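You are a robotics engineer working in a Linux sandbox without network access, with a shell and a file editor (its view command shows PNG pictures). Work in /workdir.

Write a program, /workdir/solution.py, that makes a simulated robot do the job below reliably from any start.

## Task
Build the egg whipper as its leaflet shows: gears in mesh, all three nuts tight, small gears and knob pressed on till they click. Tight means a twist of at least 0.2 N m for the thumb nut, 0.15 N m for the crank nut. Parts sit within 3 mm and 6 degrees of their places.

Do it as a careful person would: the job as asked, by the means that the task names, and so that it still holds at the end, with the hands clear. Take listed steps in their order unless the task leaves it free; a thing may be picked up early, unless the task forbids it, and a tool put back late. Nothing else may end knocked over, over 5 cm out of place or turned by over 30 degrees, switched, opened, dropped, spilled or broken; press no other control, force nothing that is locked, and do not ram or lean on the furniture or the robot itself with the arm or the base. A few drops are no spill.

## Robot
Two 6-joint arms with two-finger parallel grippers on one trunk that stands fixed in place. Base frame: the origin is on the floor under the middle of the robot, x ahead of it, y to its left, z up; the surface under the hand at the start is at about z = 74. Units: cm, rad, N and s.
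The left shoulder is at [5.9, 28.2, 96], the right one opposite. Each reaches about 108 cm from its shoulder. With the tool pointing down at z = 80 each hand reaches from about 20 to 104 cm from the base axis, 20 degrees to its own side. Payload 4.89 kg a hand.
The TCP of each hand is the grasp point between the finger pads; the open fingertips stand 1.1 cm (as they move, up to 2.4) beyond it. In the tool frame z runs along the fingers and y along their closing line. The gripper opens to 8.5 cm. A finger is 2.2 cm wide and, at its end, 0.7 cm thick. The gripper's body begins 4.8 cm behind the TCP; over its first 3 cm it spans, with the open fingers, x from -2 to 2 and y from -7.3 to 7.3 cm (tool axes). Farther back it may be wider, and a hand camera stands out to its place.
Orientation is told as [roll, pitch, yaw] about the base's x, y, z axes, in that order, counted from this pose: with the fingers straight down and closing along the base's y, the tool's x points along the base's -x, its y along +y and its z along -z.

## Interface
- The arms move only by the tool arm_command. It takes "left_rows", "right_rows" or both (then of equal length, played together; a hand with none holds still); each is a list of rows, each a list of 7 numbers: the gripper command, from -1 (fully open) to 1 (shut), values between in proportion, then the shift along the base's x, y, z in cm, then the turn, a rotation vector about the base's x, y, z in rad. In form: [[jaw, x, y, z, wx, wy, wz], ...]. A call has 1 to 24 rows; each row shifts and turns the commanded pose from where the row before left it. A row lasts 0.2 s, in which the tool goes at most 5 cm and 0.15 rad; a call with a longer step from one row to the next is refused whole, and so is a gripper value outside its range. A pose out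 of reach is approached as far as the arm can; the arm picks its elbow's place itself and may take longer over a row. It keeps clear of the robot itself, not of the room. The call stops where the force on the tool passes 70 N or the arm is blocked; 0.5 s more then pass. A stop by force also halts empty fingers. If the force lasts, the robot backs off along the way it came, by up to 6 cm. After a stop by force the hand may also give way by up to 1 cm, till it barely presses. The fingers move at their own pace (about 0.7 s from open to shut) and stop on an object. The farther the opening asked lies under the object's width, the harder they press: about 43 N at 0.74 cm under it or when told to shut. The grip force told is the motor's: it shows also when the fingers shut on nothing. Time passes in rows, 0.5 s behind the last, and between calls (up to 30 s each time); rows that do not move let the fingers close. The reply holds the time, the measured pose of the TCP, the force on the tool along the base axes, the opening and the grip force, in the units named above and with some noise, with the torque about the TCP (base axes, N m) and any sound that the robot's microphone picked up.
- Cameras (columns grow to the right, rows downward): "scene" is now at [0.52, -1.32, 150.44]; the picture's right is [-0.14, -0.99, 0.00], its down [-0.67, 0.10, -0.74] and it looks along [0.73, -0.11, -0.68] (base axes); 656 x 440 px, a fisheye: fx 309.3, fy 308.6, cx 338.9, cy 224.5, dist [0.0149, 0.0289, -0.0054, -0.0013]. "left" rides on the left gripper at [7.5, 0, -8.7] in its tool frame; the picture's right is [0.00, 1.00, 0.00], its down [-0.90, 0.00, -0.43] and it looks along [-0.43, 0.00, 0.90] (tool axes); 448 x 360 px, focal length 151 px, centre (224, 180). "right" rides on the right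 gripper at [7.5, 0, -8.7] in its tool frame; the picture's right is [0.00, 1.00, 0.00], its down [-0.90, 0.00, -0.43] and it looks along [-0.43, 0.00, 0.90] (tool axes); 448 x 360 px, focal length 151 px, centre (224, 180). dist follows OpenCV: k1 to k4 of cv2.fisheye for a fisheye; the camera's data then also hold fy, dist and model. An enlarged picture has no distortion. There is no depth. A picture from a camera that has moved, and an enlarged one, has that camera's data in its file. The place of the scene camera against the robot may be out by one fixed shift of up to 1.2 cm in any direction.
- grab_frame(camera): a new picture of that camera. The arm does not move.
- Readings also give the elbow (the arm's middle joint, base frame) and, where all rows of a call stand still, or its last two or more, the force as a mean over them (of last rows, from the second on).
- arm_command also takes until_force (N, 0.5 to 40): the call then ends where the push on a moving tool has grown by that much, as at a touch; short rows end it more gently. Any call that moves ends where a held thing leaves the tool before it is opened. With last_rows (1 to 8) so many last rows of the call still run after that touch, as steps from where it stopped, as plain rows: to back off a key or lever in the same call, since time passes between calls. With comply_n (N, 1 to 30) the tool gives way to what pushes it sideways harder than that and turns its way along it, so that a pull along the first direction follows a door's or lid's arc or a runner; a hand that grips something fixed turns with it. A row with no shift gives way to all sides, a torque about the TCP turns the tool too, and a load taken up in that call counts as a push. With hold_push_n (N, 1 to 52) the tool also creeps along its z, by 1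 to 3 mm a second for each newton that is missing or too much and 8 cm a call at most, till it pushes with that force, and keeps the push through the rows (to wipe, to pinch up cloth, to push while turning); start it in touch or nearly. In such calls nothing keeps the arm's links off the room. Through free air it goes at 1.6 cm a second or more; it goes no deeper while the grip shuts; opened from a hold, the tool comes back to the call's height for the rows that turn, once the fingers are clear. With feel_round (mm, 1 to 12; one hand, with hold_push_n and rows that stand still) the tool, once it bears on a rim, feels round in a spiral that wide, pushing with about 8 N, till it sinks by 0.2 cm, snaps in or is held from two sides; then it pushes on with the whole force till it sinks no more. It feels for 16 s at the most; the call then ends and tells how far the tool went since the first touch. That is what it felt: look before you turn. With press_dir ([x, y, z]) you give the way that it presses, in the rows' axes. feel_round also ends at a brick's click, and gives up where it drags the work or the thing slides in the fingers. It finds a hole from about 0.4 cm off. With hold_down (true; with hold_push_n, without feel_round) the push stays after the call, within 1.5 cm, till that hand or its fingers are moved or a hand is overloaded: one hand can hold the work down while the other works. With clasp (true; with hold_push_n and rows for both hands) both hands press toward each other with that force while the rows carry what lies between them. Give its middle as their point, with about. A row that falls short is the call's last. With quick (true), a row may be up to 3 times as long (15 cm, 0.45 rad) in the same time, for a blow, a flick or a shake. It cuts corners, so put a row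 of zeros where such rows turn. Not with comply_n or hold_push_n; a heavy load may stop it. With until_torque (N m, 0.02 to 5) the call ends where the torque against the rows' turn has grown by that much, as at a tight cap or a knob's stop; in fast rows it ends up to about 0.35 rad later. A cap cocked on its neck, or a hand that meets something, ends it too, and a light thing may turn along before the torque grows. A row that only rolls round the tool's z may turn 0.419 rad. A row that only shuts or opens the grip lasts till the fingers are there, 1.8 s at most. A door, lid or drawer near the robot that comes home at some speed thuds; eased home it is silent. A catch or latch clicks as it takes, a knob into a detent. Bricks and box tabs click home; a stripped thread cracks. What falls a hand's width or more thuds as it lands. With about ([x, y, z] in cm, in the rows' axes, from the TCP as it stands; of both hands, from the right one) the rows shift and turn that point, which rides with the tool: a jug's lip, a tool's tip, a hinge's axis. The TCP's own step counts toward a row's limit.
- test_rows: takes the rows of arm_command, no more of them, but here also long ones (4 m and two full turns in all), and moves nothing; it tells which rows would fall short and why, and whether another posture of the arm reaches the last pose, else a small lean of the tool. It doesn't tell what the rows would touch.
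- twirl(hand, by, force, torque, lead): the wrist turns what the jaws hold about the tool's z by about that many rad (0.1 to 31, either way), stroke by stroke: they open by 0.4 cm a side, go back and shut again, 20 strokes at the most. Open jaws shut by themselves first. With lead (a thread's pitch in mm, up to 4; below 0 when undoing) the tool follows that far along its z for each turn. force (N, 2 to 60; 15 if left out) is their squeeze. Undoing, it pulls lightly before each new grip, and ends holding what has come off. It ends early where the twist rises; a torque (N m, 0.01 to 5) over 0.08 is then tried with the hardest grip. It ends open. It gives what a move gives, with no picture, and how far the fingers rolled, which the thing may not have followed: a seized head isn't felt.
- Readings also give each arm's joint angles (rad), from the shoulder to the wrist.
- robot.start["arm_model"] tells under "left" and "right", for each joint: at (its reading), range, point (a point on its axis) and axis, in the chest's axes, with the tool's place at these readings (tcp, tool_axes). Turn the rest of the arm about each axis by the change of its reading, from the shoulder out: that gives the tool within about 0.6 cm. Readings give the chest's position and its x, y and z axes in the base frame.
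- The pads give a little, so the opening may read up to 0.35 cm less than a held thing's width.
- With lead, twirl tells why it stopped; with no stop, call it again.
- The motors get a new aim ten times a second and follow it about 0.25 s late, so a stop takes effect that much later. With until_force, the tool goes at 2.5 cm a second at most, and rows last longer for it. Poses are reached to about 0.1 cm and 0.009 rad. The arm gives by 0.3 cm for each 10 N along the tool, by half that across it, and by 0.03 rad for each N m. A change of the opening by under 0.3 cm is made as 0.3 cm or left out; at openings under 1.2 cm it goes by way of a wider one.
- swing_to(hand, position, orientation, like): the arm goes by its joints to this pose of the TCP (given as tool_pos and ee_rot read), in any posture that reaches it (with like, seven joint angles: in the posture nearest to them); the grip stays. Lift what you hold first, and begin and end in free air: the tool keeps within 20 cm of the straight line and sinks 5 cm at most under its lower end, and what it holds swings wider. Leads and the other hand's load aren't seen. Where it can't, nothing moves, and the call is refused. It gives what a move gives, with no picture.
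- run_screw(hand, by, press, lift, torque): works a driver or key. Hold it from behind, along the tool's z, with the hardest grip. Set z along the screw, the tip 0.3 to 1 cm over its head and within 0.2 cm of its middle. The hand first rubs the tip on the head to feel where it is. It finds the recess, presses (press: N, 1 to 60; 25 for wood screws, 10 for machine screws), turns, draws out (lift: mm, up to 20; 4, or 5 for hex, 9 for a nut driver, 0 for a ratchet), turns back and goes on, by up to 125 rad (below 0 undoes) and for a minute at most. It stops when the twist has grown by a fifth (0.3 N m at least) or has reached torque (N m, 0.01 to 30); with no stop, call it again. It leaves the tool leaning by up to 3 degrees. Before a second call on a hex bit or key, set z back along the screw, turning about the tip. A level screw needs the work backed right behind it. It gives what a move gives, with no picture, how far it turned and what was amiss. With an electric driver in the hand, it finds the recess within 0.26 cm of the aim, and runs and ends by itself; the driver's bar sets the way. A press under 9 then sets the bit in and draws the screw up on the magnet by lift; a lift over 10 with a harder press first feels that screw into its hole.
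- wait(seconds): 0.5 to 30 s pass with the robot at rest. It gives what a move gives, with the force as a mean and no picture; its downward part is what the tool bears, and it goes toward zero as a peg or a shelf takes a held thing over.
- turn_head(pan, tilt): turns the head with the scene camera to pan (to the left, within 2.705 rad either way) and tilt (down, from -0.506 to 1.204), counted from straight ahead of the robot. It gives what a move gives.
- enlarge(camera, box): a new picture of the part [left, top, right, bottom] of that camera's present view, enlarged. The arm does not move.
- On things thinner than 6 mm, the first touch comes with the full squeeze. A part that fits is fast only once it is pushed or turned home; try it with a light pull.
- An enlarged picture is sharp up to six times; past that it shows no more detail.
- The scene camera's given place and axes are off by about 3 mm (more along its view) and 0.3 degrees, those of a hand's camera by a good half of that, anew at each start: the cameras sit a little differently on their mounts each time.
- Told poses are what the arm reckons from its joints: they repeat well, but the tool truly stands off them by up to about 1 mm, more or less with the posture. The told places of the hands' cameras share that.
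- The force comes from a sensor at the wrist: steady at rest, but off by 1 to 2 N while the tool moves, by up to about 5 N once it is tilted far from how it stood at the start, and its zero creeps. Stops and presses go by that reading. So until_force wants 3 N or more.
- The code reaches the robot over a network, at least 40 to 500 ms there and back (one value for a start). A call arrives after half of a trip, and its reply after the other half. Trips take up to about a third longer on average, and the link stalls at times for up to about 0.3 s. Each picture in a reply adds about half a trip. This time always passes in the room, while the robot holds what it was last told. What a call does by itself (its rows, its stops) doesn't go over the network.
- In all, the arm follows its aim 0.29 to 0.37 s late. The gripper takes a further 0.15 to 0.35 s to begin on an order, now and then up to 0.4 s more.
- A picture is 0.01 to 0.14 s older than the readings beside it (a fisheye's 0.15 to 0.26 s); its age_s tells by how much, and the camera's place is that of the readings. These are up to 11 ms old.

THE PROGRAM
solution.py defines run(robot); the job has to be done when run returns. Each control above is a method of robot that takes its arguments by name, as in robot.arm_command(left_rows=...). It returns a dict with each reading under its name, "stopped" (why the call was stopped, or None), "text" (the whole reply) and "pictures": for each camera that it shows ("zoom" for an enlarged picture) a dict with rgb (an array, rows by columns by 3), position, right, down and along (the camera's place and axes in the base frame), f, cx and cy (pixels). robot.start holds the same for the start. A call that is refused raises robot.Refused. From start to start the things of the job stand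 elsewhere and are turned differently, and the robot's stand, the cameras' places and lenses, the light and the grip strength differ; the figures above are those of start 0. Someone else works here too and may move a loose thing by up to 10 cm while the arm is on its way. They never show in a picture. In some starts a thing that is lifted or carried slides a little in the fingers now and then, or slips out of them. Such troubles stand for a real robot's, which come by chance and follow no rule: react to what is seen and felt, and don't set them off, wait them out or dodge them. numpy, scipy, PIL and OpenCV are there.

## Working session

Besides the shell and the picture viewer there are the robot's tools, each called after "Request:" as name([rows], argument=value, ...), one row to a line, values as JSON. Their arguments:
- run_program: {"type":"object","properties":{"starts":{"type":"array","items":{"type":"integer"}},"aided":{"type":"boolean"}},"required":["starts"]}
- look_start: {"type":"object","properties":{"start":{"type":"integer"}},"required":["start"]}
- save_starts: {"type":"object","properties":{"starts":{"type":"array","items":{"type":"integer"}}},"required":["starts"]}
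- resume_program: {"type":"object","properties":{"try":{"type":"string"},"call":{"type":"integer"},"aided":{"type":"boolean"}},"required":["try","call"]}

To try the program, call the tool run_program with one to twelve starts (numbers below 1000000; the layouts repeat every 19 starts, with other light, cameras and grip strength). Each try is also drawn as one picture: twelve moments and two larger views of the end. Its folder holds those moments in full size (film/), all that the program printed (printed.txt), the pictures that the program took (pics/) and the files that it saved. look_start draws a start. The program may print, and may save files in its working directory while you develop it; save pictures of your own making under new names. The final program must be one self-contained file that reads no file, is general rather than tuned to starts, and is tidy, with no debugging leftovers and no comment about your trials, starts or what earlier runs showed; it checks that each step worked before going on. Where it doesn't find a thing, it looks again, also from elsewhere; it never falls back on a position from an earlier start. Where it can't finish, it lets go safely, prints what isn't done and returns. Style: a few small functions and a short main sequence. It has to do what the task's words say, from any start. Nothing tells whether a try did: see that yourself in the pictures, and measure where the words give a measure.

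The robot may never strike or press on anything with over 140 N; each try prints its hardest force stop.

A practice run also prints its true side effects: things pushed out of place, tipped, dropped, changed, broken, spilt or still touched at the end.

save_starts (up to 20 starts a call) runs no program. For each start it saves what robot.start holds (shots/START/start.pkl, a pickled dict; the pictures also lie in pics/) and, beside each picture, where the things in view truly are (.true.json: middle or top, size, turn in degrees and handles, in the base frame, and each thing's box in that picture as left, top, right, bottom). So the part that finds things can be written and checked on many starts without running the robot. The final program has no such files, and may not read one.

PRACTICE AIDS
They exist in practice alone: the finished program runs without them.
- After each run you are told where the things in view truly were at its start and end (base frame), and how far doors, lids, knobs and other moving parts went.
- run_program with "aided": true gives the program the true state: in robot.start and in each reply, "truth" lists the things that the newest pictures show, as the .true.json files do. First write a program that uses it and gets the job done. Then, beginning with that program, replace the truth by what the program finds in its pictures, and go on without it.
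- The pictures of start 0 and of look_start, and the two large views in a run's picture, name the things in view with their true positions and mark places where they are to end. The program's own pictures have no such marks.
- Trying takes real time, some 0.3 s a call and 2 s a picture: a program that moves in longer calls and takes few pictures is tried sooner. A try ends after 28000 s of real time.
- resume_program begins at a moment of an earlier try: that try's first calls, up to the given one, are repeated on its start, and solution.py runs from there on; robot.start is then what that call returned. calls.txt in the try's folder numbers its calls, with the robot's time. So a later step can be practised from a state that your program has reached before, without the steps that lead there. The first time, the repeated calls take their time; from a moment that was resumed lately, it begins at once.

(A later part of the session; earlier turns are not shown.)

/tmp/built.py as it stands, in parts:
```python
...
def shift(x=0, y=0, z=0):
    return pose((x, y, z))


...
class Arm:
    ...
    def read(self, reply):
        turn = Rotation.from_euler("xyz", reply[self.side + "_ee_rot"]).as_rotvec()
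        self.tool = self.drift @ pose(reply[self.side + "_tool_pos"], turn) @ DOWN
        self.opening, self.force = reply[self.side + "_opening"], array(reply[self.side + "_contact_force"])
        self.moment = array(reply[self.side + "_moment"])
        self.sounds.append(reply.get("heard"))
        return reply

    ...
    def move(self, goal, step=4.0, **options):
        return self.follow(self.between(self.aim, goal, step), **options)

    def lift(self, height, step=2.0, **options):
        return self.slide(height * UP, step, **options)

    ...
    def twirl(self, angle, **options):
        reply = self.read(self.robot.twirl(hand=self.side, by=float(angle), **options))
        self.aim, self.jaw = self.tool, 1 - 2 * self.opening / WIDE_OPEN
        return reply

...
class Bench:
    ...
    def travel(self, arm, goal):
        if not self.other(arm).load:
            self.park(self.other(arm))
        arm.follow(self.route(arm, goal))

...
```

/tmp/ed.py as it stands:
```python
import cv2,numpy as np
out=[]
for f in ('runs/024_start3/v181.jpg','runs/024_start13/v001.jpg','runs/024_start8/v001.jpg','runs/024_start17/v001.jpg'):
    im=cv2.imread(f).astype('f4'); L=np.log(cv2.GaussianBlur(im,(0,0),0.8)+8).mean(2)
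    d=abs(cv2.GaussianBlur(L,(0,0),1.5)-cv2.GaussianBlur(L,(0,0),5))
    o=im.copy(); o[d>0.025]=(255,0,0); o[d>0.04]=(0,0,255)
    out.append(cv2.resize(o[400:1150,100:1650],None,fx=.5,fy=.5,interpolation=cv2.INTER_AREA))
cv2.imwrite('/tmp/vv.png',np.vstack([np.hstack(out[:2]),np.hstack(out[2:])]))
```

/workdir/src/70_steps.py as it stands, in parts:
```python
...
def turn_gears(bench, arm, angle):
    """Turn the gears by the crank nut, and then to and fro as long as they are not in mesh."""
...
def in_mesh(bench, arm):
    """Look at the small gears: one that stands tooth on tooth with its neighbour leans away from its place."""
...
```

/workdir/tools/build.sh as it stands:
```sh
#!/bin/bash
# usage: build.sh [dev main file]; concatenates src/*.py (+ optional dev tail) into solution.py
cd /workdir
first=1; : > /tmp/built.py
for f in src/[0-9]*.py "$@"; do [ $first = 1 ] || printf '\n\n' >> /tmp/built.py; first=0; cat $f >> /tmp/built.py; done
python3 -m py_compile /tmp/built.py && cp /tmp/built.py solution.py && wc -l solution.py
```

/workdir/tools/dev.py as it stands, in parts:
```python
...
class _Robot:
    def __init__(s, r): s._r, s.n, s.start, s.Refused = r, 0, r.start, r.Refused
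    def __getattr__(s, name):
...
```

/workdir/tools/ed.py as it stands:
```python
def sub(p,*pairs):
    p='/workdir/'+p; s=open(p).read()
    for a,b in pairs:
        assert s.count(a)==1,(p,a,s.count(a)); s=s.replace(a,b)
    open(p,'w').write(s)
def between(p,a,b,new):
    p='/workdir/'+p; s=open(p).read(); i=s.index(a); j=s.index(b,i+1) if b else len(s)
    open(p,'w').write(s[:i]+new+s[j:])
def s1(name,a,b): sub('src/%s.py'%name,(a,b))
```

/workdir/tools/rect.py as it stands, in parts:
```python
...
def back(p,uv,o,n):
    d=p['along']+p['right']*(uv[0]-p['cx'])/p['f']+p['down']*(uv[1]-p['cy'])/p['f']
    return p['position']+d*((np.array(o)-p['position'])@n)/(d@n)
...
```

Request:
resume_program(try="028_start80", call=370, aided=true)

```text
start 80: the program ran to its end; ended at 1116 s after 22 calls; force stops 0; side effects: none; picture: runs/032_start80/film.png
truly, at the start (base frame, cm): whipper base middle [51.7, 1.7, 81.2], turned 148.0 degrees; whipper bowl middle [55.6, -21.1, 77.8], turned -82.0 degrees; gear deck middle [50.2, 26.2, 76.6], turned -26.0 degrees; bridge plate middle [69.6, 23.8, 75.8], turned -93.0 degrees; beater middle [88.0, -27.4, 78.2], turned 46.0 degrees; beater middle [62.8, -35.6, 78.2], turned -136.0 degrees; large gear middle [76.7, -6.4, 78.5], turned 121.0 degrees; spacer sleeve middle [86.2, 33.8, 75.3], turned 54.0 degrees; spacer sleeve middle [79.2, 23.3, 75.3], turned 44.0 degrees; crank arm middle [74.7, 4.4, 75.2], turned 180.0 degrees; funnel middle [72.4, -33.6, 80.1], turned -93.0 degrees; yolk strainer middle [82.8, -38.5, 74.9], turned -166.0 degrees; small gear middle [38.7, -24.7, 74.8], turned 24.0 degrees; small gear middle [91.0, -41.3, 74.8], turned -74.0 degrees; thumb nut middle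 [80.6, 43.9, 74.8], turned 143.0 degrees; thumb nut middle [62.7, 42.2, 74.8], turned -177.0 degrees
truly, at the end (base frame, cm): whipper base middle [51.7, 1.7, 81.2], turned 148.0 degrees; whipper bowl middle [51.4, 1.2, 79.4], turned -29.0 degrees; gear deck middle [51.4, 1.2, 84.5], turned 148.0 degrees; bridge plate middle [50.3, -0.5, 86.8], turned 148.0 degrees; beater middle [54.3, 1.8, 81.5], turned -49.0 degrees; beater middle [50.6, 3.9, 81.5], turned -70.0 degrees; large gear middle [52.5, -3.6, 88.3], turned -110.0 degrees; crank arm middle [54.9, -4.6, 92.0], turned -23.0 degrees; funnel middle [72.4, -33.6, 80.1], turned -93.0 degrees; small gear middle [54.3, 1.8, 85.4], turned -66.0 degrees; small gear middle [50.6, 3.9, 85.4], turned 24.0 degrees; thumb nut middle [44.4, 5.5, 88.0], turned 109.0 degrees; thumb nut middle [58.3, -3.2, 88.0], turned 153.0 degrees; crank nut middle [52.5, -3.6, 92.5], turned 83.0 degrees; crank knob middle [68.8, 43.0, 75.2], turned 47.0 degrees; slatted rest middle [61.5, 24.2, 74.7], turned -93.0 degrees
```

```bash
cd /workdir; cut -c1-330 runs/032_start80/log.txt
```

```text
SEE start beate [50.6, 3.9, 81.5] y-33.0 t0; large [52.5, -3.6, 88.3] y-100.0 t0; crank [55.0, -4.1, 92.0] y-12.0 t0; small [54.7, 1.8, 85.7] y-92.0 t14; small [50.6, 3.9, 85.4] y61.0 t0;
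  #375 r50 twirl {'hand': 'left', 'by': -0.4} z=94.58 F=[-0.2 -0.2 -0.9] M=[ 0.02 -0.02  0.01] open=3.76  [('fingers rolled', -0.401), ('strokes', 1)]
SEE free -0.4 -0.401 None open 3.76 z 94.58 beate [50.6, 3.9, 81.5] y-33.0 t0; large [52.6, -3.6, 88.3] y-76.0 t0; crank [55.1, -3.1, 92.0] y11.0 t0; small [54.1, 1.8, 85.4] y-107.0 t0; small [50.6, 3.9, 85.4] y61.0 t0;
  #378 r72 twirl {'hand': 'left', 'by': 0.8} z=94.53 F=[-0.1  0.7  0.2] M=[-0.1   0.    0.01] open=3.76  [('fingers rolled', 0.803), ('strokes', 2)]
SEE free 0.8 0.803 None open 3.76 z 94.53 beate [50.6, 4.0, 81.5] y-90.0 t0; large [52.5, -3.6, 88.3] y-122.0 t0; crank [54.7, -5.0, 92.0] y-34.0 t0; small [54.3, 1.7, 85.4] y-46.0 t0; small [50.6, 4.0, 85.4] y4.0 t0;
  #381 r90 twirl {'hand': 'left', 'by': -1.2} z=94.57 F=[-0.2  0.4 -0.8] M=[-0.05 -0.03  0.01] open=3.72  [('fingers rolled', -1.204), ('strokes', 2)]
SEE free -1.2 -1.204 None open 3.72 z 94.57 beate [50.7, 4.1, 81.5] y-4.0 t0; large [52.6, -3.6, 88.3] y-53.0 t0; crank [54.7, -2.1, 92.0] y35.0 t0; small [54.1, 1.7, 85.4] y-147.0 t0; small [50.7, 4.1, 85.4] y89.0 t0;
  #384 r116 twirl {'hand': 'left', 'by': 0.8} z=94.60 F=[ 0.2  0.2 -0.9] M=[-0.03  0.03  0.01] open=3.72  [('fingers rolled', 0.803), ('strokes', 2)]
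SEE free 0.8 0.803 None open 3.72 z 94.60 beate [50.6, 3.9, 81.5] y-53.0 t0; large [52.5, -3.6, 88.3] y-99.0 t0; crank [55.1, -4.1, 92.0] y-12.0 t0; small [54.2, 1.7, 85.4] y-83.0 t0; small [50.6, 3.9, 85.4] y40.0 t0;
  #387 r129 twirl {'hand': 'left', 'by': 0.2} z=94.54 F=[ 0.1  0.2 -1. ] M=[-0.04  0.02  0.01] open=3.76  [('fingers rolled', 0.209), ('strokes', 1)]
  v001 fit bridge n=1 sup=0.90 at [51.246  1.108 86.428] d=[0.051 0.055 0.001] tilt=[-0.  0.] dyaw=0.004
  v002 fit small gear n=1 sup=0.99 at [54.193  1.724 84.658] d=[ 0.051 -0.02   0.096] tilt=[-0.008  0.004] dyaw=-0.056
  v003 fit small gear n=1 sup=0.99 at [50.528  3.93  84.634] d=[-0.056 -0.098  0.069] tilt=[ 0.017 -0.018] dyaw=0.165
SEE turned beate [54.3, 1.8, 81.5] y-49.0 t0; beate [50.6, 3.9, 81.5] y-70.0 t0; large [52.5, -3.6, 88.3] y-110.0 t0; crank [54.9, -4.6, 92.0] y-23.0 t0; small [54.3, 1.8, 85.4] y-66.0 t0; small [50.6, 3.9, 85.4] y24.0 t0;
[inf inf inf inf inf inf inf inf inf inf inf inf inf inf inf inf inf inf inf inf inf inf inf inf inf inf inf inf inf inf inf inf inf inf]
```

```bash
cd /workdir; cat > /tmp/e1.py <<'E'
exec(open('/workdir/tools/ed.py').read())
between('src/70_steps.py', 'def turn_gears', 'def in_mesh(', '''def turn_gears(bench, arm, angle):
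    """Turn the gears by the crank nut; teeth that catch on each other are freed by a short turn back."""
    at_nut, meshing = arm.aim, True
    for _ in range(6):
        angle -= arm.twirl(angle if meshing else -0.4).get("fingers rolled", angle)
        arm.lift(3.0)
        meshing = in_mesh(bench, arm)
        bench.travel(arm, shift(z=3.0) @ at_nut)
        arm.move(at_nut)
        if meshing and angle < 0.6:
            break
    if not meshing:
        bench.faults.append("the gears are not in mesh")


''')
E
python3 /tmp/e1.py; tools/build.sh tools/dev.py
```

```text
1833 solution.py
```

Request:
run_program(starts=[81,82,83,84,85,86,87,88,89,90])

```text
start 81: the program ran to its end; ended at 92 s after 50 calls; force stops 0; side effects: none; picture: runs/033_start81/film.png
truly, at the start (base frame, cm): whipper base middle [46.1, -10.5, 81.2], turned -3.0 degrees; whipper bowl middle [62.4, -38.3, 77.8], turned -67.0 degrees; gear deck middle [62.5, 11.2, 76.6], turned -97.0 degrees; bridge plate middle [75.5, 9.7, 75.8], turned -97.0 degrees; beater middle [73.9, -51.7, 78.2], turned -155.0 degrees; beater middle [63.0, -25.8, 78.2], turned -67.0 degrees; large gear middle [81.1, -20.8, 78.5], turned -163.0 degrees; spacer sleeve middle [51.5, 28.5, 75.3], turned 60.0 degrees; spacer sleeve middle [75.8, 30.3, 75.3], turned 144.0 degrees; crank arm middle [67.3, -14.6, 75.2], turned 141.0 degrees; funnel middle [77.4, -43.1, 80.1], turned -88.0 degrees; yolk strainer middle [87.6, -52.1, 74.9], turned 121.0 degrees; small gear middle [54.9, -52.2, 74.8], turned 164.0 degrees; small gear middle [52.0, -24.4, 74.8], turned 57.0 degrees; thumb nut middle [95.8, 13.7, 74.8], turned -114.0 degrees; thumb nut middle [49.3, 3.0, 74.8], turned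 -175.0 degrees
truly, at the end (base frame, cm): whipper base middle [46.1, -10.5, 81.2], turned -3.0 degrees; whipper bowl middle [46.2, -9.9, 79.4], turned -70.0 degrees; gear deck middle [62.5, 11.2, 76.6], turned -97.0 degrees; bridge plate middle [75.5, 9.7, 75.8], turned -97.0 degrees; beater middle [73.9, -51.7, 78.2], turned -155.0 degrees; beater middle [63.0, -25.8, 78.2], turned -67.0 degrees; large gear middle [81.1, -20.8, 78.5], turned -163.0 degrees; spacer sleeve middle [51.5, 28.5, 75.3], turned 60.0 degrees; crank arm middle [67.3, -14.6, 75.2], turned 141.0 degrees; funnel middle [77.4, -43.1, 80.1], turned -88.0 degrees; yolk strainer middle [87.6, -52.1, 74.9], turned 121.0 degrees; small gear middle [54.9, -52.2, 74.8], turned 164.0 degrees; small gear middle [52.0, -24.4, 74.8], turned 57.0 degrees; thumb nut middle [95.8, 13.7, 74.8], turned -114.0 degrees; thumb nut middle [49.3, 3.0, 74.8], turned -175.0 degrees; crank nut middle [89.0, 24.2, 74.8], turned -165.0 degrees
~~~~~^^^^^^^^^^^^^^^^^^^^^^^^
  File "solution.py", line 1712, in persist
    action(bench, *details)
    ~~~~~~^^^^^^^^^^^^^^^^^
  File "solution.py", line 1810, in mount
    _mount(b, step); tru(b, step.kind.name)
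                     ~~~^^^^^^^^^^^^^^^^^^^
  File "solution.py", line 1789, in tru
    for t in b.robot.truth:
             ^^^^^^^^^^^^^
TypeError: 'function' object is not iterable

start 82: the program ran to its end; ended at 98 s after 49 calls; force stops 0; side effects: none; picture: runs/033_start82/film.png
truly, at the start (base frame, cm): whipper base middle [68.1, -5.3, 81.2], turned -96.0 degrees; whipper bowl middle [65.6, -25.0, 77.8], turned -90.0 degrees; gear deck middle [55.5, 17.4, 76.1], turned -12.0 degrees; bridge plate middle [81.5, 20.2, 75.8], turned -90.0 degrees; beater middle [88.2, -45.8, 78.2], turned 54.0 degrees; beater middle [69.9, -42.2, 78.2], turned -156.0 degrees; large gear middle [87.1, -11.6, 78.5], turned 44.0 degrees; spacer sleeve middle [79.7, 35.0, 75.3], turned 26.0 degrees; spacer sleeve middle [61.2, 38.6, 75.3], turned 101.0 degrees; crank arm middle [85.0, 4.2, 75.2], turned 100.0 degrees; funnel middle [83.5, -36.7, 80.1], turned -106.0 degrees; yolk strainer middle [104.9, -46.2, 74.9], turned -63.0 degrees; small gear middle [45.8, -31.1, 74.8], turned -163.0 degrees; small gear middle [96.7, -37.4, 74.8], turned 75.0 degrees; thumb nut middle [42.0, 29.9, 74.8], turned 18.0 degrees; thumb nut middle [60.1, 30.8, 74.8], turned 78.0 degrees
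truly, at the end (base frame, cm): whipper base middle [68.1, -5.3, 81.2], turned -96.0 degrees; whipper bowl middle [68.7, -5.4, 79.4], turned -77.0 degrees; gear deck middle [55.5, 17.4, 76.1], turned -12.0 degrees; bridge plate middle [81.5, 20.2, 75.8], turned -90.0 degrees; large gear middle [87.1, -11.6, 78.5], turned 44.0 degrees; spacer sleeve middle [79.7, 35.0, 75.3], turned 26.0 degrees; spacer sleeve middle [61.2, 38.6, 75.3], turned 101.0 degrees; crank arm middle [85.0, 4.2, 75.2], turned 100.0 degrees; yolk strainer middle [104.9, -46.2, 74.9], turned -63.0 degrees; small gear middle [45.8, -31.1, 74.8], turned -163.0 degrees; small gear middle [96.7, -37.4, 74.8], turned 75.0 degrees; thumb nut middle [42.0, 29.9, 74.8], turned 18.0 degrees; thumb nut middle [60.1, 30.8, 74.8], turned 78.0 degrees; crank nut middle [89.8, 33.2, 74.8], turned 82.0 degrees; crank knob middle [94.8, 25.4, 75.2], turned -150.0 degrees; beater rack middle [85.1, -31.1, 77.6], turned -106.0 degrees
~~~~~^^^^^^^^^^^^^^^^^^^^^^^^
  File "solution.py", line 1712, in persist
    action(bench, *details)
    ~~~~~~^^^^^^^^^^^^^^^^^
  File "solution.py", line 1810, in mount
    _mount(b, step); tru(b, step.kind.name)
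                     ~~~^^^^^^^^^^^^^^^^^^^
  File "solution.py", line 1789, in tru
    for t in b.robot.truth:
             ^^^^^^^^^^^^^
TypeError: 'function' object is not iterable

start 83: the program ran to its end; ended at 90 s after 50 calls; force stops 0; side effects: none; picture: runs/033_start83/film.png
truly, at the start (base frame, cm): whipper base middle [52.5, -5.0, 81.2], turned -172.0 degrees; whipper bowl middle [46.7, -23.9, 77.8], turned 18.0 degrees; gear deck middle [38.1, 23.9, 76.0], turned 78.0 degrees; bridge plate middle [64.7, 21.3, 75.8], turned -96.0 degrees; beater middle [83.6, -30.7, 78.2], turned 99.0 degrees; beater middle [37.0, -37.6, 78.2], turned -140.0 degrees; large gear middle [73.6, -9.1, 78.5], turned 13.0 degrees; spacer sleeve middle [47.1, 38.1, 75.3], turned -176.0 degrees; spacer sleeve middle [71.9, 32.8, 75.3], turned -27.0 degrees; crank arm middle [67.1, 3.2, 75.2], turned 82.0 degrees; funnel middle [79.7, -48.6, 77.3], turned 151.0 degrees; yolk strainer middle [93.6, -43.3, 74.9], turned -134.0 degrees; small gear middle [64.2, -24.3, 74.8], turned -6.0 degrees; small gear middle [62.0, -41.3, 74.8], turned 144.0 degrees; thumb nut middle [79.4, 29.4, 74.8], turned -37.0 degrees; thumb nut middle [46.0, 46.4, 74.8], turned -1.0 degrees
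truly, at the end (base frame, cm): whipper base middle [52.5, -5.0, 81.2], turned -172.0 degrees; whipper bowl middle [52.6, -5.6, 79.4], turned 1.0 degrees; gear deck middle [38.1, 23.9, 76.0], turned 78.0 degrees; bridge plate middle [64.7, 21.3, 75.8], turned -96.0 degrees; beater middle [83.6, -30.7, 78.2], turned 99.0 degrees; beater middle [37.0, -37.6, 78.2], turned -140.0 degrees; large gear middle [73.6, -9.1, 78.5], turned 13.0 degrees; spacer sleeve middle [47.1, 38.1, 75.3], turned -176.0 degrees; crank arm middle [67.1, 3.2, 75.2], turned 82.0 degrees; funnel middle [79.7, -48.6, 77.3], turned 151.0 degrees; yolk strainer middle [93.6, -43.3, 74.9], turned -134.0 degrees; small gear middle [64.2, -24.3, 74.8], turned -6.0 degrees; small gear middle [62.0, -41.3, 74.8], turned 144.0 degrees; thumb nut middle [79.4, 29.4, 74.8], turned -37.0 degrees; thumb nut middle [46.0, 46.4, 74.8], turned -1.0 degrees; crank nut middle [78.6, 10.1, 74.8], turned -176.0 degrees
~~~~~^^^^^^^^^^^^^^^^^^^^^^^^
  File "solution.py", line 1712, in persist
    action(bench, *details)
    ~~~~~~^^^^^^^^^^^^^^^^^
  File "solution.py", line 1810, in mount
    _mount(b, step); tru(b, step.kind.name)
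                     ~~~^^^^^^^^^^^^^^^^^^^
  File "solution.py", line 1789, in tru
    for t in b.robot.truth:
             ^^^^^^^^^^^^^
TypeError: 'function' object is not iterable

start 84: the program ran to its end; ended at 105 s after 49 calls; force stops 0; side effects: none; picture: runs/033_start84/film.png
truly, at the start (base frame, cm): whipper base middle [71.0, -1.4, 81.2], turned -91.0 degrees; whipper bowl middle [70.2, -21.1, 77.8], turned -85.0 degrees; gear deck middle [66.9, 25.7, 76.6], turned -86.0 degrees; bridge plate middle [79.9, 26.6, 75.8], turned -86.0 degrees; beater middle [90.3, -28.3, 78.2], turned -171.0 degrees; beater middle [90.6, -13.8, 78.2], turned -76.0 degrees; large gear middle [84.5, 8.7, 78.5], turned -92.0 degrees; spacer sleeve middle [61.2, 40.6, 75.3], turned 33.0 degrees; spacer sleeve middle [57.6, 10.8, 75.3], turned 94.0 degrees; crank arm middle [42.3, 6.4, 75.2], turned 84.0 degrees; funnel middle [58.3, -35.1, 77.3], turned 9.0 degrees; yolk strainer middle [95.3, -46.1, 74.9], turned -176.0 degrees; small gear middle [53.9, -15.7, 74.8], turned 163.0 degrees; small gear middle [66.7, -33.5, 74.8], turned -122.0 degrees; thumb nut middle [54.4, 38.3, 74.8], turned -71.0 degrees; thumb nut middle [91.1, 25.0, 74.8], turned 115.0 degrees
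truly, at the end (base frame, cm): whipper base middle [71.0, -1.4, 81.2], turned -91.0 degrees; whipper bowl middle [71.6, -1.5, 79.4], turned -60.0 degrees; gear deck middle [66.9, 25.7, 76.6], turned -86.0 degrees; bridge plate middle [79.9, 26.6, 75.8], turned -86.0 degrees; beater middle [90.3, -28.3, 78.2], turned -171.0 degrees; beater middle [90.6, -13.8, 78.2], turned -76.0 degrees; large gear middle [84.5, 8.7, 78.5], turned -92.0 degrees; spacer sleeve middle [61.2, 40.6, 75.3], turned 33.0 degrees; spacer sleeve middle [57.6, 10.8, 75.3], turned 94.0 degrees; crank arm middle [42.3, 6.4, 75.2], turned 84.0 degrees; funnel middle [58.3, -35.1, 77.3], turned 9.0 degrees; yolk strainer middle [95.3, -46.1, 74.9], turned -176.0 degrees; small gear middle [53.9, -15.7, 74.8], turned 163.0 degrees; small gear middle [66.7, -33.5, 74.8], turned -122.0 degrees; thumb nut middle [54.4, 38.3, 74.8], turned -71.0 degrees; thumb nut middle [91.1, 25.0, 74.8], turned 115.0 degrees
~~~~~^^^^^^^^^^^^^^^^^^^^^^^^
  File "solution.py", line 1712, in persist
    action(bench, *details)
    ~~~~~~^^^^^^^^^^^^^^^^^
  File "solution.py", line 1810, in mount
    _mount(b, step); tru(b, step.kind.name)
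                     ~~~^^^^^^^^^^^^^^^^^^^
  File "solution.py", line 1789, in tru
    for t in b.robot.truth:
             ^^^^^^^^^^^^^
TypeError: 'function' object is not iterable

start 85: the program ran to its end; ended at 115 s after 49 calls; force stops 0; side effects: none; picture: runs/033_start85/film.png
truly, at the start (base frame, cm): whipper base middle [59.4, -4.1, 81.2], turned -94.0 degrees; whipper bowl middle [46.4, -24.0, 77.8], turned -99.0 degrees; gear deck middle [43.1, 35.4, 75.2], turned 91.0 degrees; bridge plate middle [75.5, 20.8, 75.8], turned -84.0 degrees; beater middle [58.3, -24.4, 78.2], turned 122.0 degrees; beater middle [86.8, -42.7, 78.2], turned -118.0 degrees; large gear middle [75.1, -4.5, 78.5], turned -104.0 degrees; spacer sleeve middle [67.1, 38.3, 75.3], turned 139.0 degrees; spacer sleeve middle [41.4, 2.3, 75.3], turned -105.0 degrees; crank arm middle [76.3, 5.2, 75.2], turned -161.0 degrees; funnel middle [63.0, -32.3, 77.3], turned -100.0 degrees; yolk strainer middle [79.0, -48.6, 74.9], turned -90.0 degrees; small gear middle [42.0, -36.1, 74.8], turned -105.0 degrees; small gear middle [94.7, -34.9, 74.8], turned 160.0 degrees; thumb nut middle [45.0, 22.4, 74.8], turned 167.0 degrees; thumb nut middle [61.8, 43.5, 74.8], turned 6.0 degrees
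truly, at the end (base frame, cm): whipper base middle [59.4, -4.1, 81.2], turned -94.0 degrees; whipper bowl middle [60.1, -4.2, 79.4], turned -88.0 degrees; gear deck middle [43.1, 35.4, 75.2], turned 91.0 degrees; bridge plate middle [75.5, 20.8, 75.8], turned -84.0 degrees; beater middle [58.3, -24.4, 78.2], turned 122.0 degrees; beater middle [86.8, -42.7, 78.2], turned -118.0 degrees; large gear middle [75.1, -4.5, 78.5], turned -104.0 degrees; spacer sleeve middle [67.1, 38.3, 75.3], turned 139.0 degrees; spacer sleeve middle [41.4, 2.3, 75.3], turned -105.0 degrees; crank arm middle [76.3, 5.2, 75.2], turned -161.0 degrees; funnel middle [63.0, -32.3, 77.3], turned -100.0 degrees; yolk strainer middle [79.0, -48.6, 74.9], turned -90.0 degrees; small gear middle [42.0, -36.1, 74.8], turned -105.0 degrees; small gear middle [94.7, -34.9, 74.8], turned 160.0 degrees; thumb nut middle [45.0, 22.4, 74.8], turned 167.0 degrees; thumb nut middle [61.8, 43.5, 74.8], turned 6.0 degrees
~~~~~^^^^^^^^^^^^^^^^^^^^^^^^
  File "solution.py", line 1712, in persist
    action(bench, *details)
    ~~~~~~^^^^^^^^^^^^^^^^^
  File "solution.py", line 1810, in mount
    _mount(b, step); tru(b, step.kind.name)
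                     ~~~^^^^^^^^^^^^^^^^^^^
  File "solution.py", line 1789, in tru
    for t in b.robot.truth:
             ^^^^^^^^^^^^^
TypeError: 'function' object is not iterable

start 86: the program ran to its end; ended at 95 s after 48 calls; force stops 0; side effects: none; picture: runs/033_start86/film.png
truly, at the start (base frame, cm): whipper base middle [63.8, -5.4, 81.2], turned -86.0 degrees; whipper bowl middle [45.1, -15.9, 77.8], turned 125.0 degrees; gear deck middle [67.0, 18.9, 76.6], turned -94.0 degrees; bridge plate middle [80.1, 18.0, 75.8], turned -94.0 degrees; beater middle [58.4, -20.7, 78.2], turned 60.0 degrees; beater middle [90.0, -34.1, 78.2], turned -100.0 degrees; large gear middle [81.1, -10.4, 78.5], turned 118.0 degrees; spacer sleeve middle [48.4, 16.5, 75.3], turned -46.0 degrees; spacer sleeve middle [55.5, 21.8, 75.3], turned 131.0 degrees; crank arm middle [83.2, 2.7, 75.2], turned -86.0 degrees; funnel middle [44.1, -37.9, 77.3], turned -175.0 degrees; yolk strainer middle [84.5, -50.4, 74.9], turned -68.0 degrees; small gear middle [59.6, -34.0, 74.8], turned -27.0 degrees; small gear middle [97.2, -46.0, 74.8], turned -21.0 degrees; thumb nut middle [88.8, 20.4, 74.8], turned 0.0 degrees; thumb nut middle [93.7, 29.0, 74.8], turned 63.0 degrees
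truly, at the end (base frame, cm): whipper base middle [63.8, -5.4, 81.2], turned -86.0 degrees; whipper bowl middle [64.4, -5.3, 79.4], turned 144.0 degrees; gear deck middle [67.0, 18.9, 76.6], turned -94.0 degrees; bridge plate middle [80.1, 18.0, 75.8], turned -94.0 degrees; beater middle [58.4, -20.7, 78.2], turned 60.0 degrees; beater middle [90.0, -34.1, 78.2], turned -100.0 degrees; large gear middle [81.1, -10.4, 78.5], turned 118.0 degrees; spacer sleeve middle [48.4, 16.5, 75.3], turned -46.0 degrees; spacer sleeve middle [55.5, 21.8, 75.3], turned 131.0 degrees; crank arm middle [83.2, 2.7, 75.2], turned -86.0 degrees; funnel middle [44.1, -37.9, 77.3], turned -175.0 degrees; yolk strainer middle [84.5, -50.4, 74.9], turned -68.0 degrees; small gear middle [59.6, -34.0, 74.8], turned -27.0 degrees; small gear middle [97.2, -46.0, 74.8], turned -21.0 degrees; thumb nut middle [88.8, 20.4, 74.8], turned 0.0 degrees; thumb nut middle [93.7, 29.0, 74.8], turned 63.0 degrees
~~~~~^^^^^^^^^^^^^^^^^^^^^^^^
  File "solution.py", line 1712, in persist
    action(bench, *details)
    ~~~~~~^^^^^^^^^^^^^^^^^
  File "solution.py", line 1810, in mount
    _mount(b, step); tru(b, step.kind.name)
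                     ~~~^^^^^^^^^^^^^^^^^^^
  File "solution.py", line 1789, in tru
    for t in b.robot.truth:
             ^^^^^^^^^^^^^
TypeError: 'function' object is not iterable

start 87: the program ran to its end; ended at 99 s after 48 calls; force stops 0; side effects: none; picture: runs/033_start87/film.png
truly, at the start (base frame, cm): whipper base middle [50.6, -5.2, 81.2], turned 97.0 degrees; whipper bowl middle [58.7, -26.8, 77.8], turned -113.0 degrees; gear deck middle [34.9, 29.4, 76.1], turned 123.0 degrees; bridge plate middle [70.0, 15.7, 75.8], turned -98.0 degrees; beater middle [41.7, -20.9, 78.2], turned -37.0 degrees; beater middle [82.2, -53.3, 78.2], turned -159.0 degrees; large gear middle [66.2, -7.7, 78.5], turned 112.0 degrees; spacer sleeve middle [33.4, 0.5, 75.3], turned -152.0 degrees; spacer sleeve middle [58.6, 32.9, 75.3], turned -19.0 degrees; crank arm middle [78.1, 20.7, 75.2], turned -102.0 degrees; yolk strainer middle [88.6, -41.3, 74.9], turned -117.0 degrees; small gear middle [60.5, -40.7, 74.8], turned 134.0 degrees; small gear middle [87.2, -31.7, 74.8], turned -80.0 degrees; thumb nut middle [77.2, 29.9, 74.8], turned -132.0 degrees; thumb nut middle [65.8, 34.8, 74.8], turned 163.0 degrees; crank knob middle [84.1, 27.2, 75.2], turned 17.0 degrees
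truly, at the end (base frame, cm): whipper base middle [50.6, -5.2, 81.2], turned 97.0 degrees; whipper bowl middle [49.9, -5.3, 79.4], turned -91.0 degrees; gear deck middle [34.9, 29.4, 76.1], turned 123.0 degrees; bridge plate middle [70.0, 15.7, 75.8], turned -98.0 degrees; beater middle [41.7, -20.9, 78.2], turned -37.0 degrees; beater middle [82.2, -53.3, 78.2], turned -159.0 degrees; large gear middle [66.2, -7.7, 78.5], turned 112.0 degrees; spacer sleeve middle [33.4, 0.5, 75.3], turned -152.0 degrees; spacer sleeve middle [58.6, 32.9, 75.3], turned -19.0 degrees; crank arm middle [78.1, 20.7, 75.2], turned -102.0 degrees; funnel middle [74.0, -38.8, 80.1], turned -92.0 degrees; yolk strainer middle [88.6, -41.3, 74.9], turned -117.0 degrees; small gear middle [60.5, -40.7, 74.8], turned 134.0 degrees; small gear middle [87.2, -31.7, 74.8], turned -80.0 degrees; thumb nut middle [77.2, 29.9, 74.8], turned -132.0 degrees; thumb nut middle [65.8, 34.8, 74.8], turned 163.0 degrees
~~~~~^^^^^^^^^^^^^^^^^^^^^^^^
  File "solution.py", line 1712, in persist
    action(bench, *details)
    ~~~~~~^^^^^^^^^^^^^^^^^
  File "solution.py", line 1810, in mount
    _mount(b, step); tru(b, step.kind.name)
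                     ~~~^^^^^^^^^^^^^^^^^^^
  File "solution.py", line 1789, in tru
    for t in b.robot.truth:
             ^^^^^^^^^^^^^
TypeError: 'function' object is not iterable

start 88: the program ran to its end; ended at 100 s after 51 calls; force stops 0; side effects: none; picture: runs/033_start88/film.png
truly, at the start (base frame, cm): whipper base middle [48.5, -9.7, 81.2], turned -11.0 degrees; whipper bowl middle [59.7, -33.3, 77.8], turned -98.0 degrees; gear deck middle [47.8, 11.4, 76.6], turned 13.0 degrees; bridge plate middle [64.9, 11.8, 75.8], turned -94.0 degrees; beater middle [73.5, -31.3, 79.0], turned -88.0 degrees; beater middle [60.4, -46.7, 78.2], turned -164.0 degrees; large gear middle [66.6, -16.8, 78.5], turned 99.0 degrees; spacer sleeve middle [44.9, 25.6, 75.3], turned 147.0 degrees; spacer sleeve middle [68.4, 25.1, 75.3], turned 32.0 degrees; crank arm middle [74.7, -2.1, 75.2], turned 70.0 degrees; funnel middle [92.9, -46.0, 77.3], turned 175.0 degrees; yolk strainer middle [93.1, -36.4, 74.9], turned -135.0 degrees; small gear middle [36.3, -27.6, 74.8], turned -119.0 degrees; small gear middle [84.2, -36.3, 74.8], turned 48.0 degrees; thumb nut middle [70.4, 37.7, 74.8], turned -78.0 degrees; thumb nut middle [65.5, 36.8, 74.8], turned 91.0 degrees
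truly, at the end (base frame, cm): whipper base middle [48.5, -9.7, 81.2], turned -11.0 degrees; whipper bowl middle [48.4, -9.0, 79.4], turned -154.0 degrees; gear deck middle [47.8, 11.4, 76.6], turned 13.0 degrees; bridge plate middle [64.9, 11.8, 75.8], turned -94.0 degrees; beater middle [73.5, -31.3, 79.0], turned -88.0 degrees; beater middle [60.4, -46.7, 78.2], turned -164.0 degrees; large gear middle [66.6, -16.8, 78.5], turned 99.0 degrees; spacer sleeve middle [44.9, 25.6, 75.3], turned 147.0 degrees; spacer sleeve middle [68.4, 25.1, 75.3], turned 32.0 degrees; crank arm middle [74.7, -2.1, 75.2], turned 70.0 degrees; funnel middle [92.9, -46.0, 77.3], turned 175.0 degrees; yolk strainer middle [93.1, -36.4, 74.9], turned -135.0 degrees; small gear middle [36.3, -27.6, 74.8], turned -119.0 degrees; small gear middle [84.2, -36.3, 74.8], turned 48.0 degrees; thumb nut middle [70.4, 37.7, 74.8], turned -78.0 degrees; thumb nut middle [65.5, 36.8, 74.8], turned 91.0 degrees
~~~~~^^^^^^^^^^^^^^^^^^^^^^^^
  File "solution.py", line 1712, in persist
    action(bench, *details)
    ~~~~~~^^^^^^^^^^^^^^^^^
  File "solution.py", line 1810, in mount
    _mount(b, step); tru(b, step.kind.name)
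                     ~~~^^^^^^^^^^^^^^^^^^^
  File "solution.py", line 1789, in tru
    for t in b.robot.truth:
             ^^^^^^^^^^^^^
TypeError: 'function' object is not iterable

start 89: the program ran to its end; ended at 98 s after 52 calls; force stops 0; side effects: none; picture: runs/033_start89/film.png
truly, at the start (base frame, cm): whipper base middle [52.0, -2.4, 81.2], turned 173.0 degrees; whipper bowl middle [63.6, -30.5, 77.8], turned -75.0 degrees; gear deck middle [62.7, 18.9, 76.6], turned -88.0 degrees; bridge plate middle [75.8, 19.5, 75.8], turned -88.0 degrees; beater middle [52.5, -15.7, 78.2], turned -44.0 degrees; beater middle [87.3, -54.8, 78.2], turned 1.0 degrees; large gear middle [73.5, -4.5, 78.5], turned 104.0 degrees; spacer sleeve middle [40.4, 25.2, 75.3], turned 117.0 degrees; spacer sleeve middle [52.4, 14.7, 75.3], turned -93.0 degrees; crank arm middle [65.3, 31.9, 75.2], turned -178.0 degrees; funnel middle [96.2, -32.3, 77.3], turned 74.0 degrees; yolk strainer middle [96.7, -45.7, 74.9], turned 126.0 degrees; small gear middle [49.0, -42.0, 74.8], turned -108.0 degrees; small gear middle [45.1, -27.2, 74.8], turned -104.0 degrees; thumb nut middle [49.0, 43.4, 74.8], turned -64.0 degrees; thumb nut middle [45.4, 13.7, 74.8], turned -89.0 degrees
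truly, at the end (base frame, cm): whipper base middle [52.0, -2.4, 81.2], turned 173.0 degrees; whipper bowl middle [51.9, -3.0, 79.4], turned -130.0 degrees; gear deck middle [62.7, 18.9, 76.6], turned -88.0 degrees; bridge plate middle [75.8, 19.5, 75.8], turned -88.0 degrees; beater middle [52.5, -15.7, 78.2], turned -44.0 degrees; large gear middle [73.5, -4.5, 78.5], turned 104.0 degrees; spacer sleeve middle [40.4, 25.2, 75.3], turned 117.0 degrees; spacer sleeve middle [52.4, 14.7, 75.3], turned -93.0 degrees; crank arm middle [65.3, 31.9, 75.2], turned -178.0 degrees; funnel middle [96.2, -32.3, 77.3], turned 74.0 degrees; yolk strainer middle [96.7, -45.7, 74.9], turned 126.0 degrees; small gear middle [49.0, -42.0, 74.8], turned -108.0 degrees; small gear middle [45.1, -27.2, 74.8], turned -104.0 degrees; thumb nut middle [49.0, 43.4, 74.8], turned -64.0 degrees; thumb nut middle [45.4, 13.7, 74.8], turned -89.0 degrees; crank nut middle [83.7, 28.1, 74.8], turned -118.0 degrees
~~~~~^^^^^^^^^^^^^^^^^^^^^^^^
  File "solution.py", line 1712, in persist
    action(bench, *details)
    ~~~~~~^^^^^^^^^^^^^^^^^
  File "solution.py", line 1810, in mount
    _mount(b, step); tru(b, step.kind.name)
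                     ~~~^^^^^^^^^^^^^^^^^^^
  File "solution.py", line 1789, in tru
    for t in b.robot.truth:
             ^^^^^^^^^^^^^
TypeError: 'function' object is not iterable

start 90: the program ran to its end; ended at 112 s after 51 calls; force stops 0; side effects: none; picture: runs/033_start90/film.png
truly, at the start (base frame, cm): whipper base middle [66.6, -2.3, 81.2], turned -89.0 degrees; whipper bowl middle [63.1, -30.4, 77.8], turned -84.0 degrees; gear deck middle [59.0, 41.6, 75.2], turned -21.0 degrees; bridge plate middle [75.2, 19.8, 75.8], turned -91.0 degrees; beater middle [85.3, -24.9, 78.2], turned -69.0 degrees; beater middle [103.0, -33.2, 78.2], turned 174.0 degrees; large gear middle [80.2, -12.1, 78.5], turned -86.0 degrees; spacer sleeve middle [46.4, 0.1, 75.3], turned -154.0 degrees; spacer sleeve middle [50.4, 12.2, 75.3], turned -8.0 degrees; crank arm middle [81.8, 5.6, 75.2], turned 6.0 degrees; funnel middle [77.5, -34.3, 80.1], turned -90.0 degrees; yolk strainer middle [86.9, -37.7, 74.9], turned 92.0 degrees; small gear middle [41.9, -20.9, 74.8], turned -178.0 degrees; small gear middle [45.7, -10.0, 74.8], turned 53.0 degrees; thumb nut middle [93.2, 31.7, 74.8], turned -59.0 degrees; thumb nut middle [71.0, 43.4, 74.8], turned 7.0 degrees
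truly, at the end (base frame, cm): whipper base middle [66.6, -2.3, 81.2], turned -89.0 degrees; whipper bowl middle [67.2, -2.3, 79.4], turned -64.0 degrees; gear deck middle [59.0, 41.6, 75.2], turned -21.0 degrees; bridge plate middle [75.2, 19.8, 75.8], turned -91.0 degrees; beater middle [85.3, -24.9, 78.2], turned -69.0 degrees; beater middle [103.0, -33.2, 78.2], turned 174.0 degrees; large gear middle [80.2, -12.1, 78.5], turned -86.0 degrees; spacer sleeve middle [46.4, 0.1, 75.3], turned -154.0 degrees; spacer sleeve middle [50.4, 12.2, 75.3], turned -8.0 degrees; crank arm middle [81.8, 5.6, 75.2], turned 6.0 degrees; funnel middle [77.5, -34.3, 80.1], turned -90.0 degrees; yolk strainer middle [86.9, -37.7, 74.9], turned 92.0 degrees; small gear middle [41.9, -20.9, 74.8], turned -178.0 degrees; small gear middle [45.7, -10.0, 74.8], turned 53.0 degrees; thumb nut middle [93.2, 31.7, 74.8], turned -59.0 degrees; thumb nut middle [71.0, 43.4, 74.8], turned 7.0 degrees
~~~~~^^^^^^^^^^^^^^^^^^^^^^^^
  File "solution.py", line 1712, in persist
    action(bench, *details)
    ~~~~~~^^^^^^^^^^^^^^^^^
  File "solution.py", line 1810, in mount
    _mount(b, step); tru(b, step.kind.name)
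                     ~~~^^^^^^^^^^^^^^^^^^^
  File "solution.py", line 1789, in tru
    for t in b.robot.truth:
             ^^^^^^^^^^^^^
TypeError: 'function' object is not iterable
```

```bash
cd /workdir; sed -i 's/def __init__(s, r): s._r, s.n, s.start, s.Refused = r, 0, r.start, r.Refused/def __init__(s, r): s._r, s.n, s.start, s.Refused, s.truth, s.t = r, 0, r.start, r.Refused, [], 0/' tools/dev.py; tools/build.sh tools/dev.py
```

```text
1833 solution.py
```

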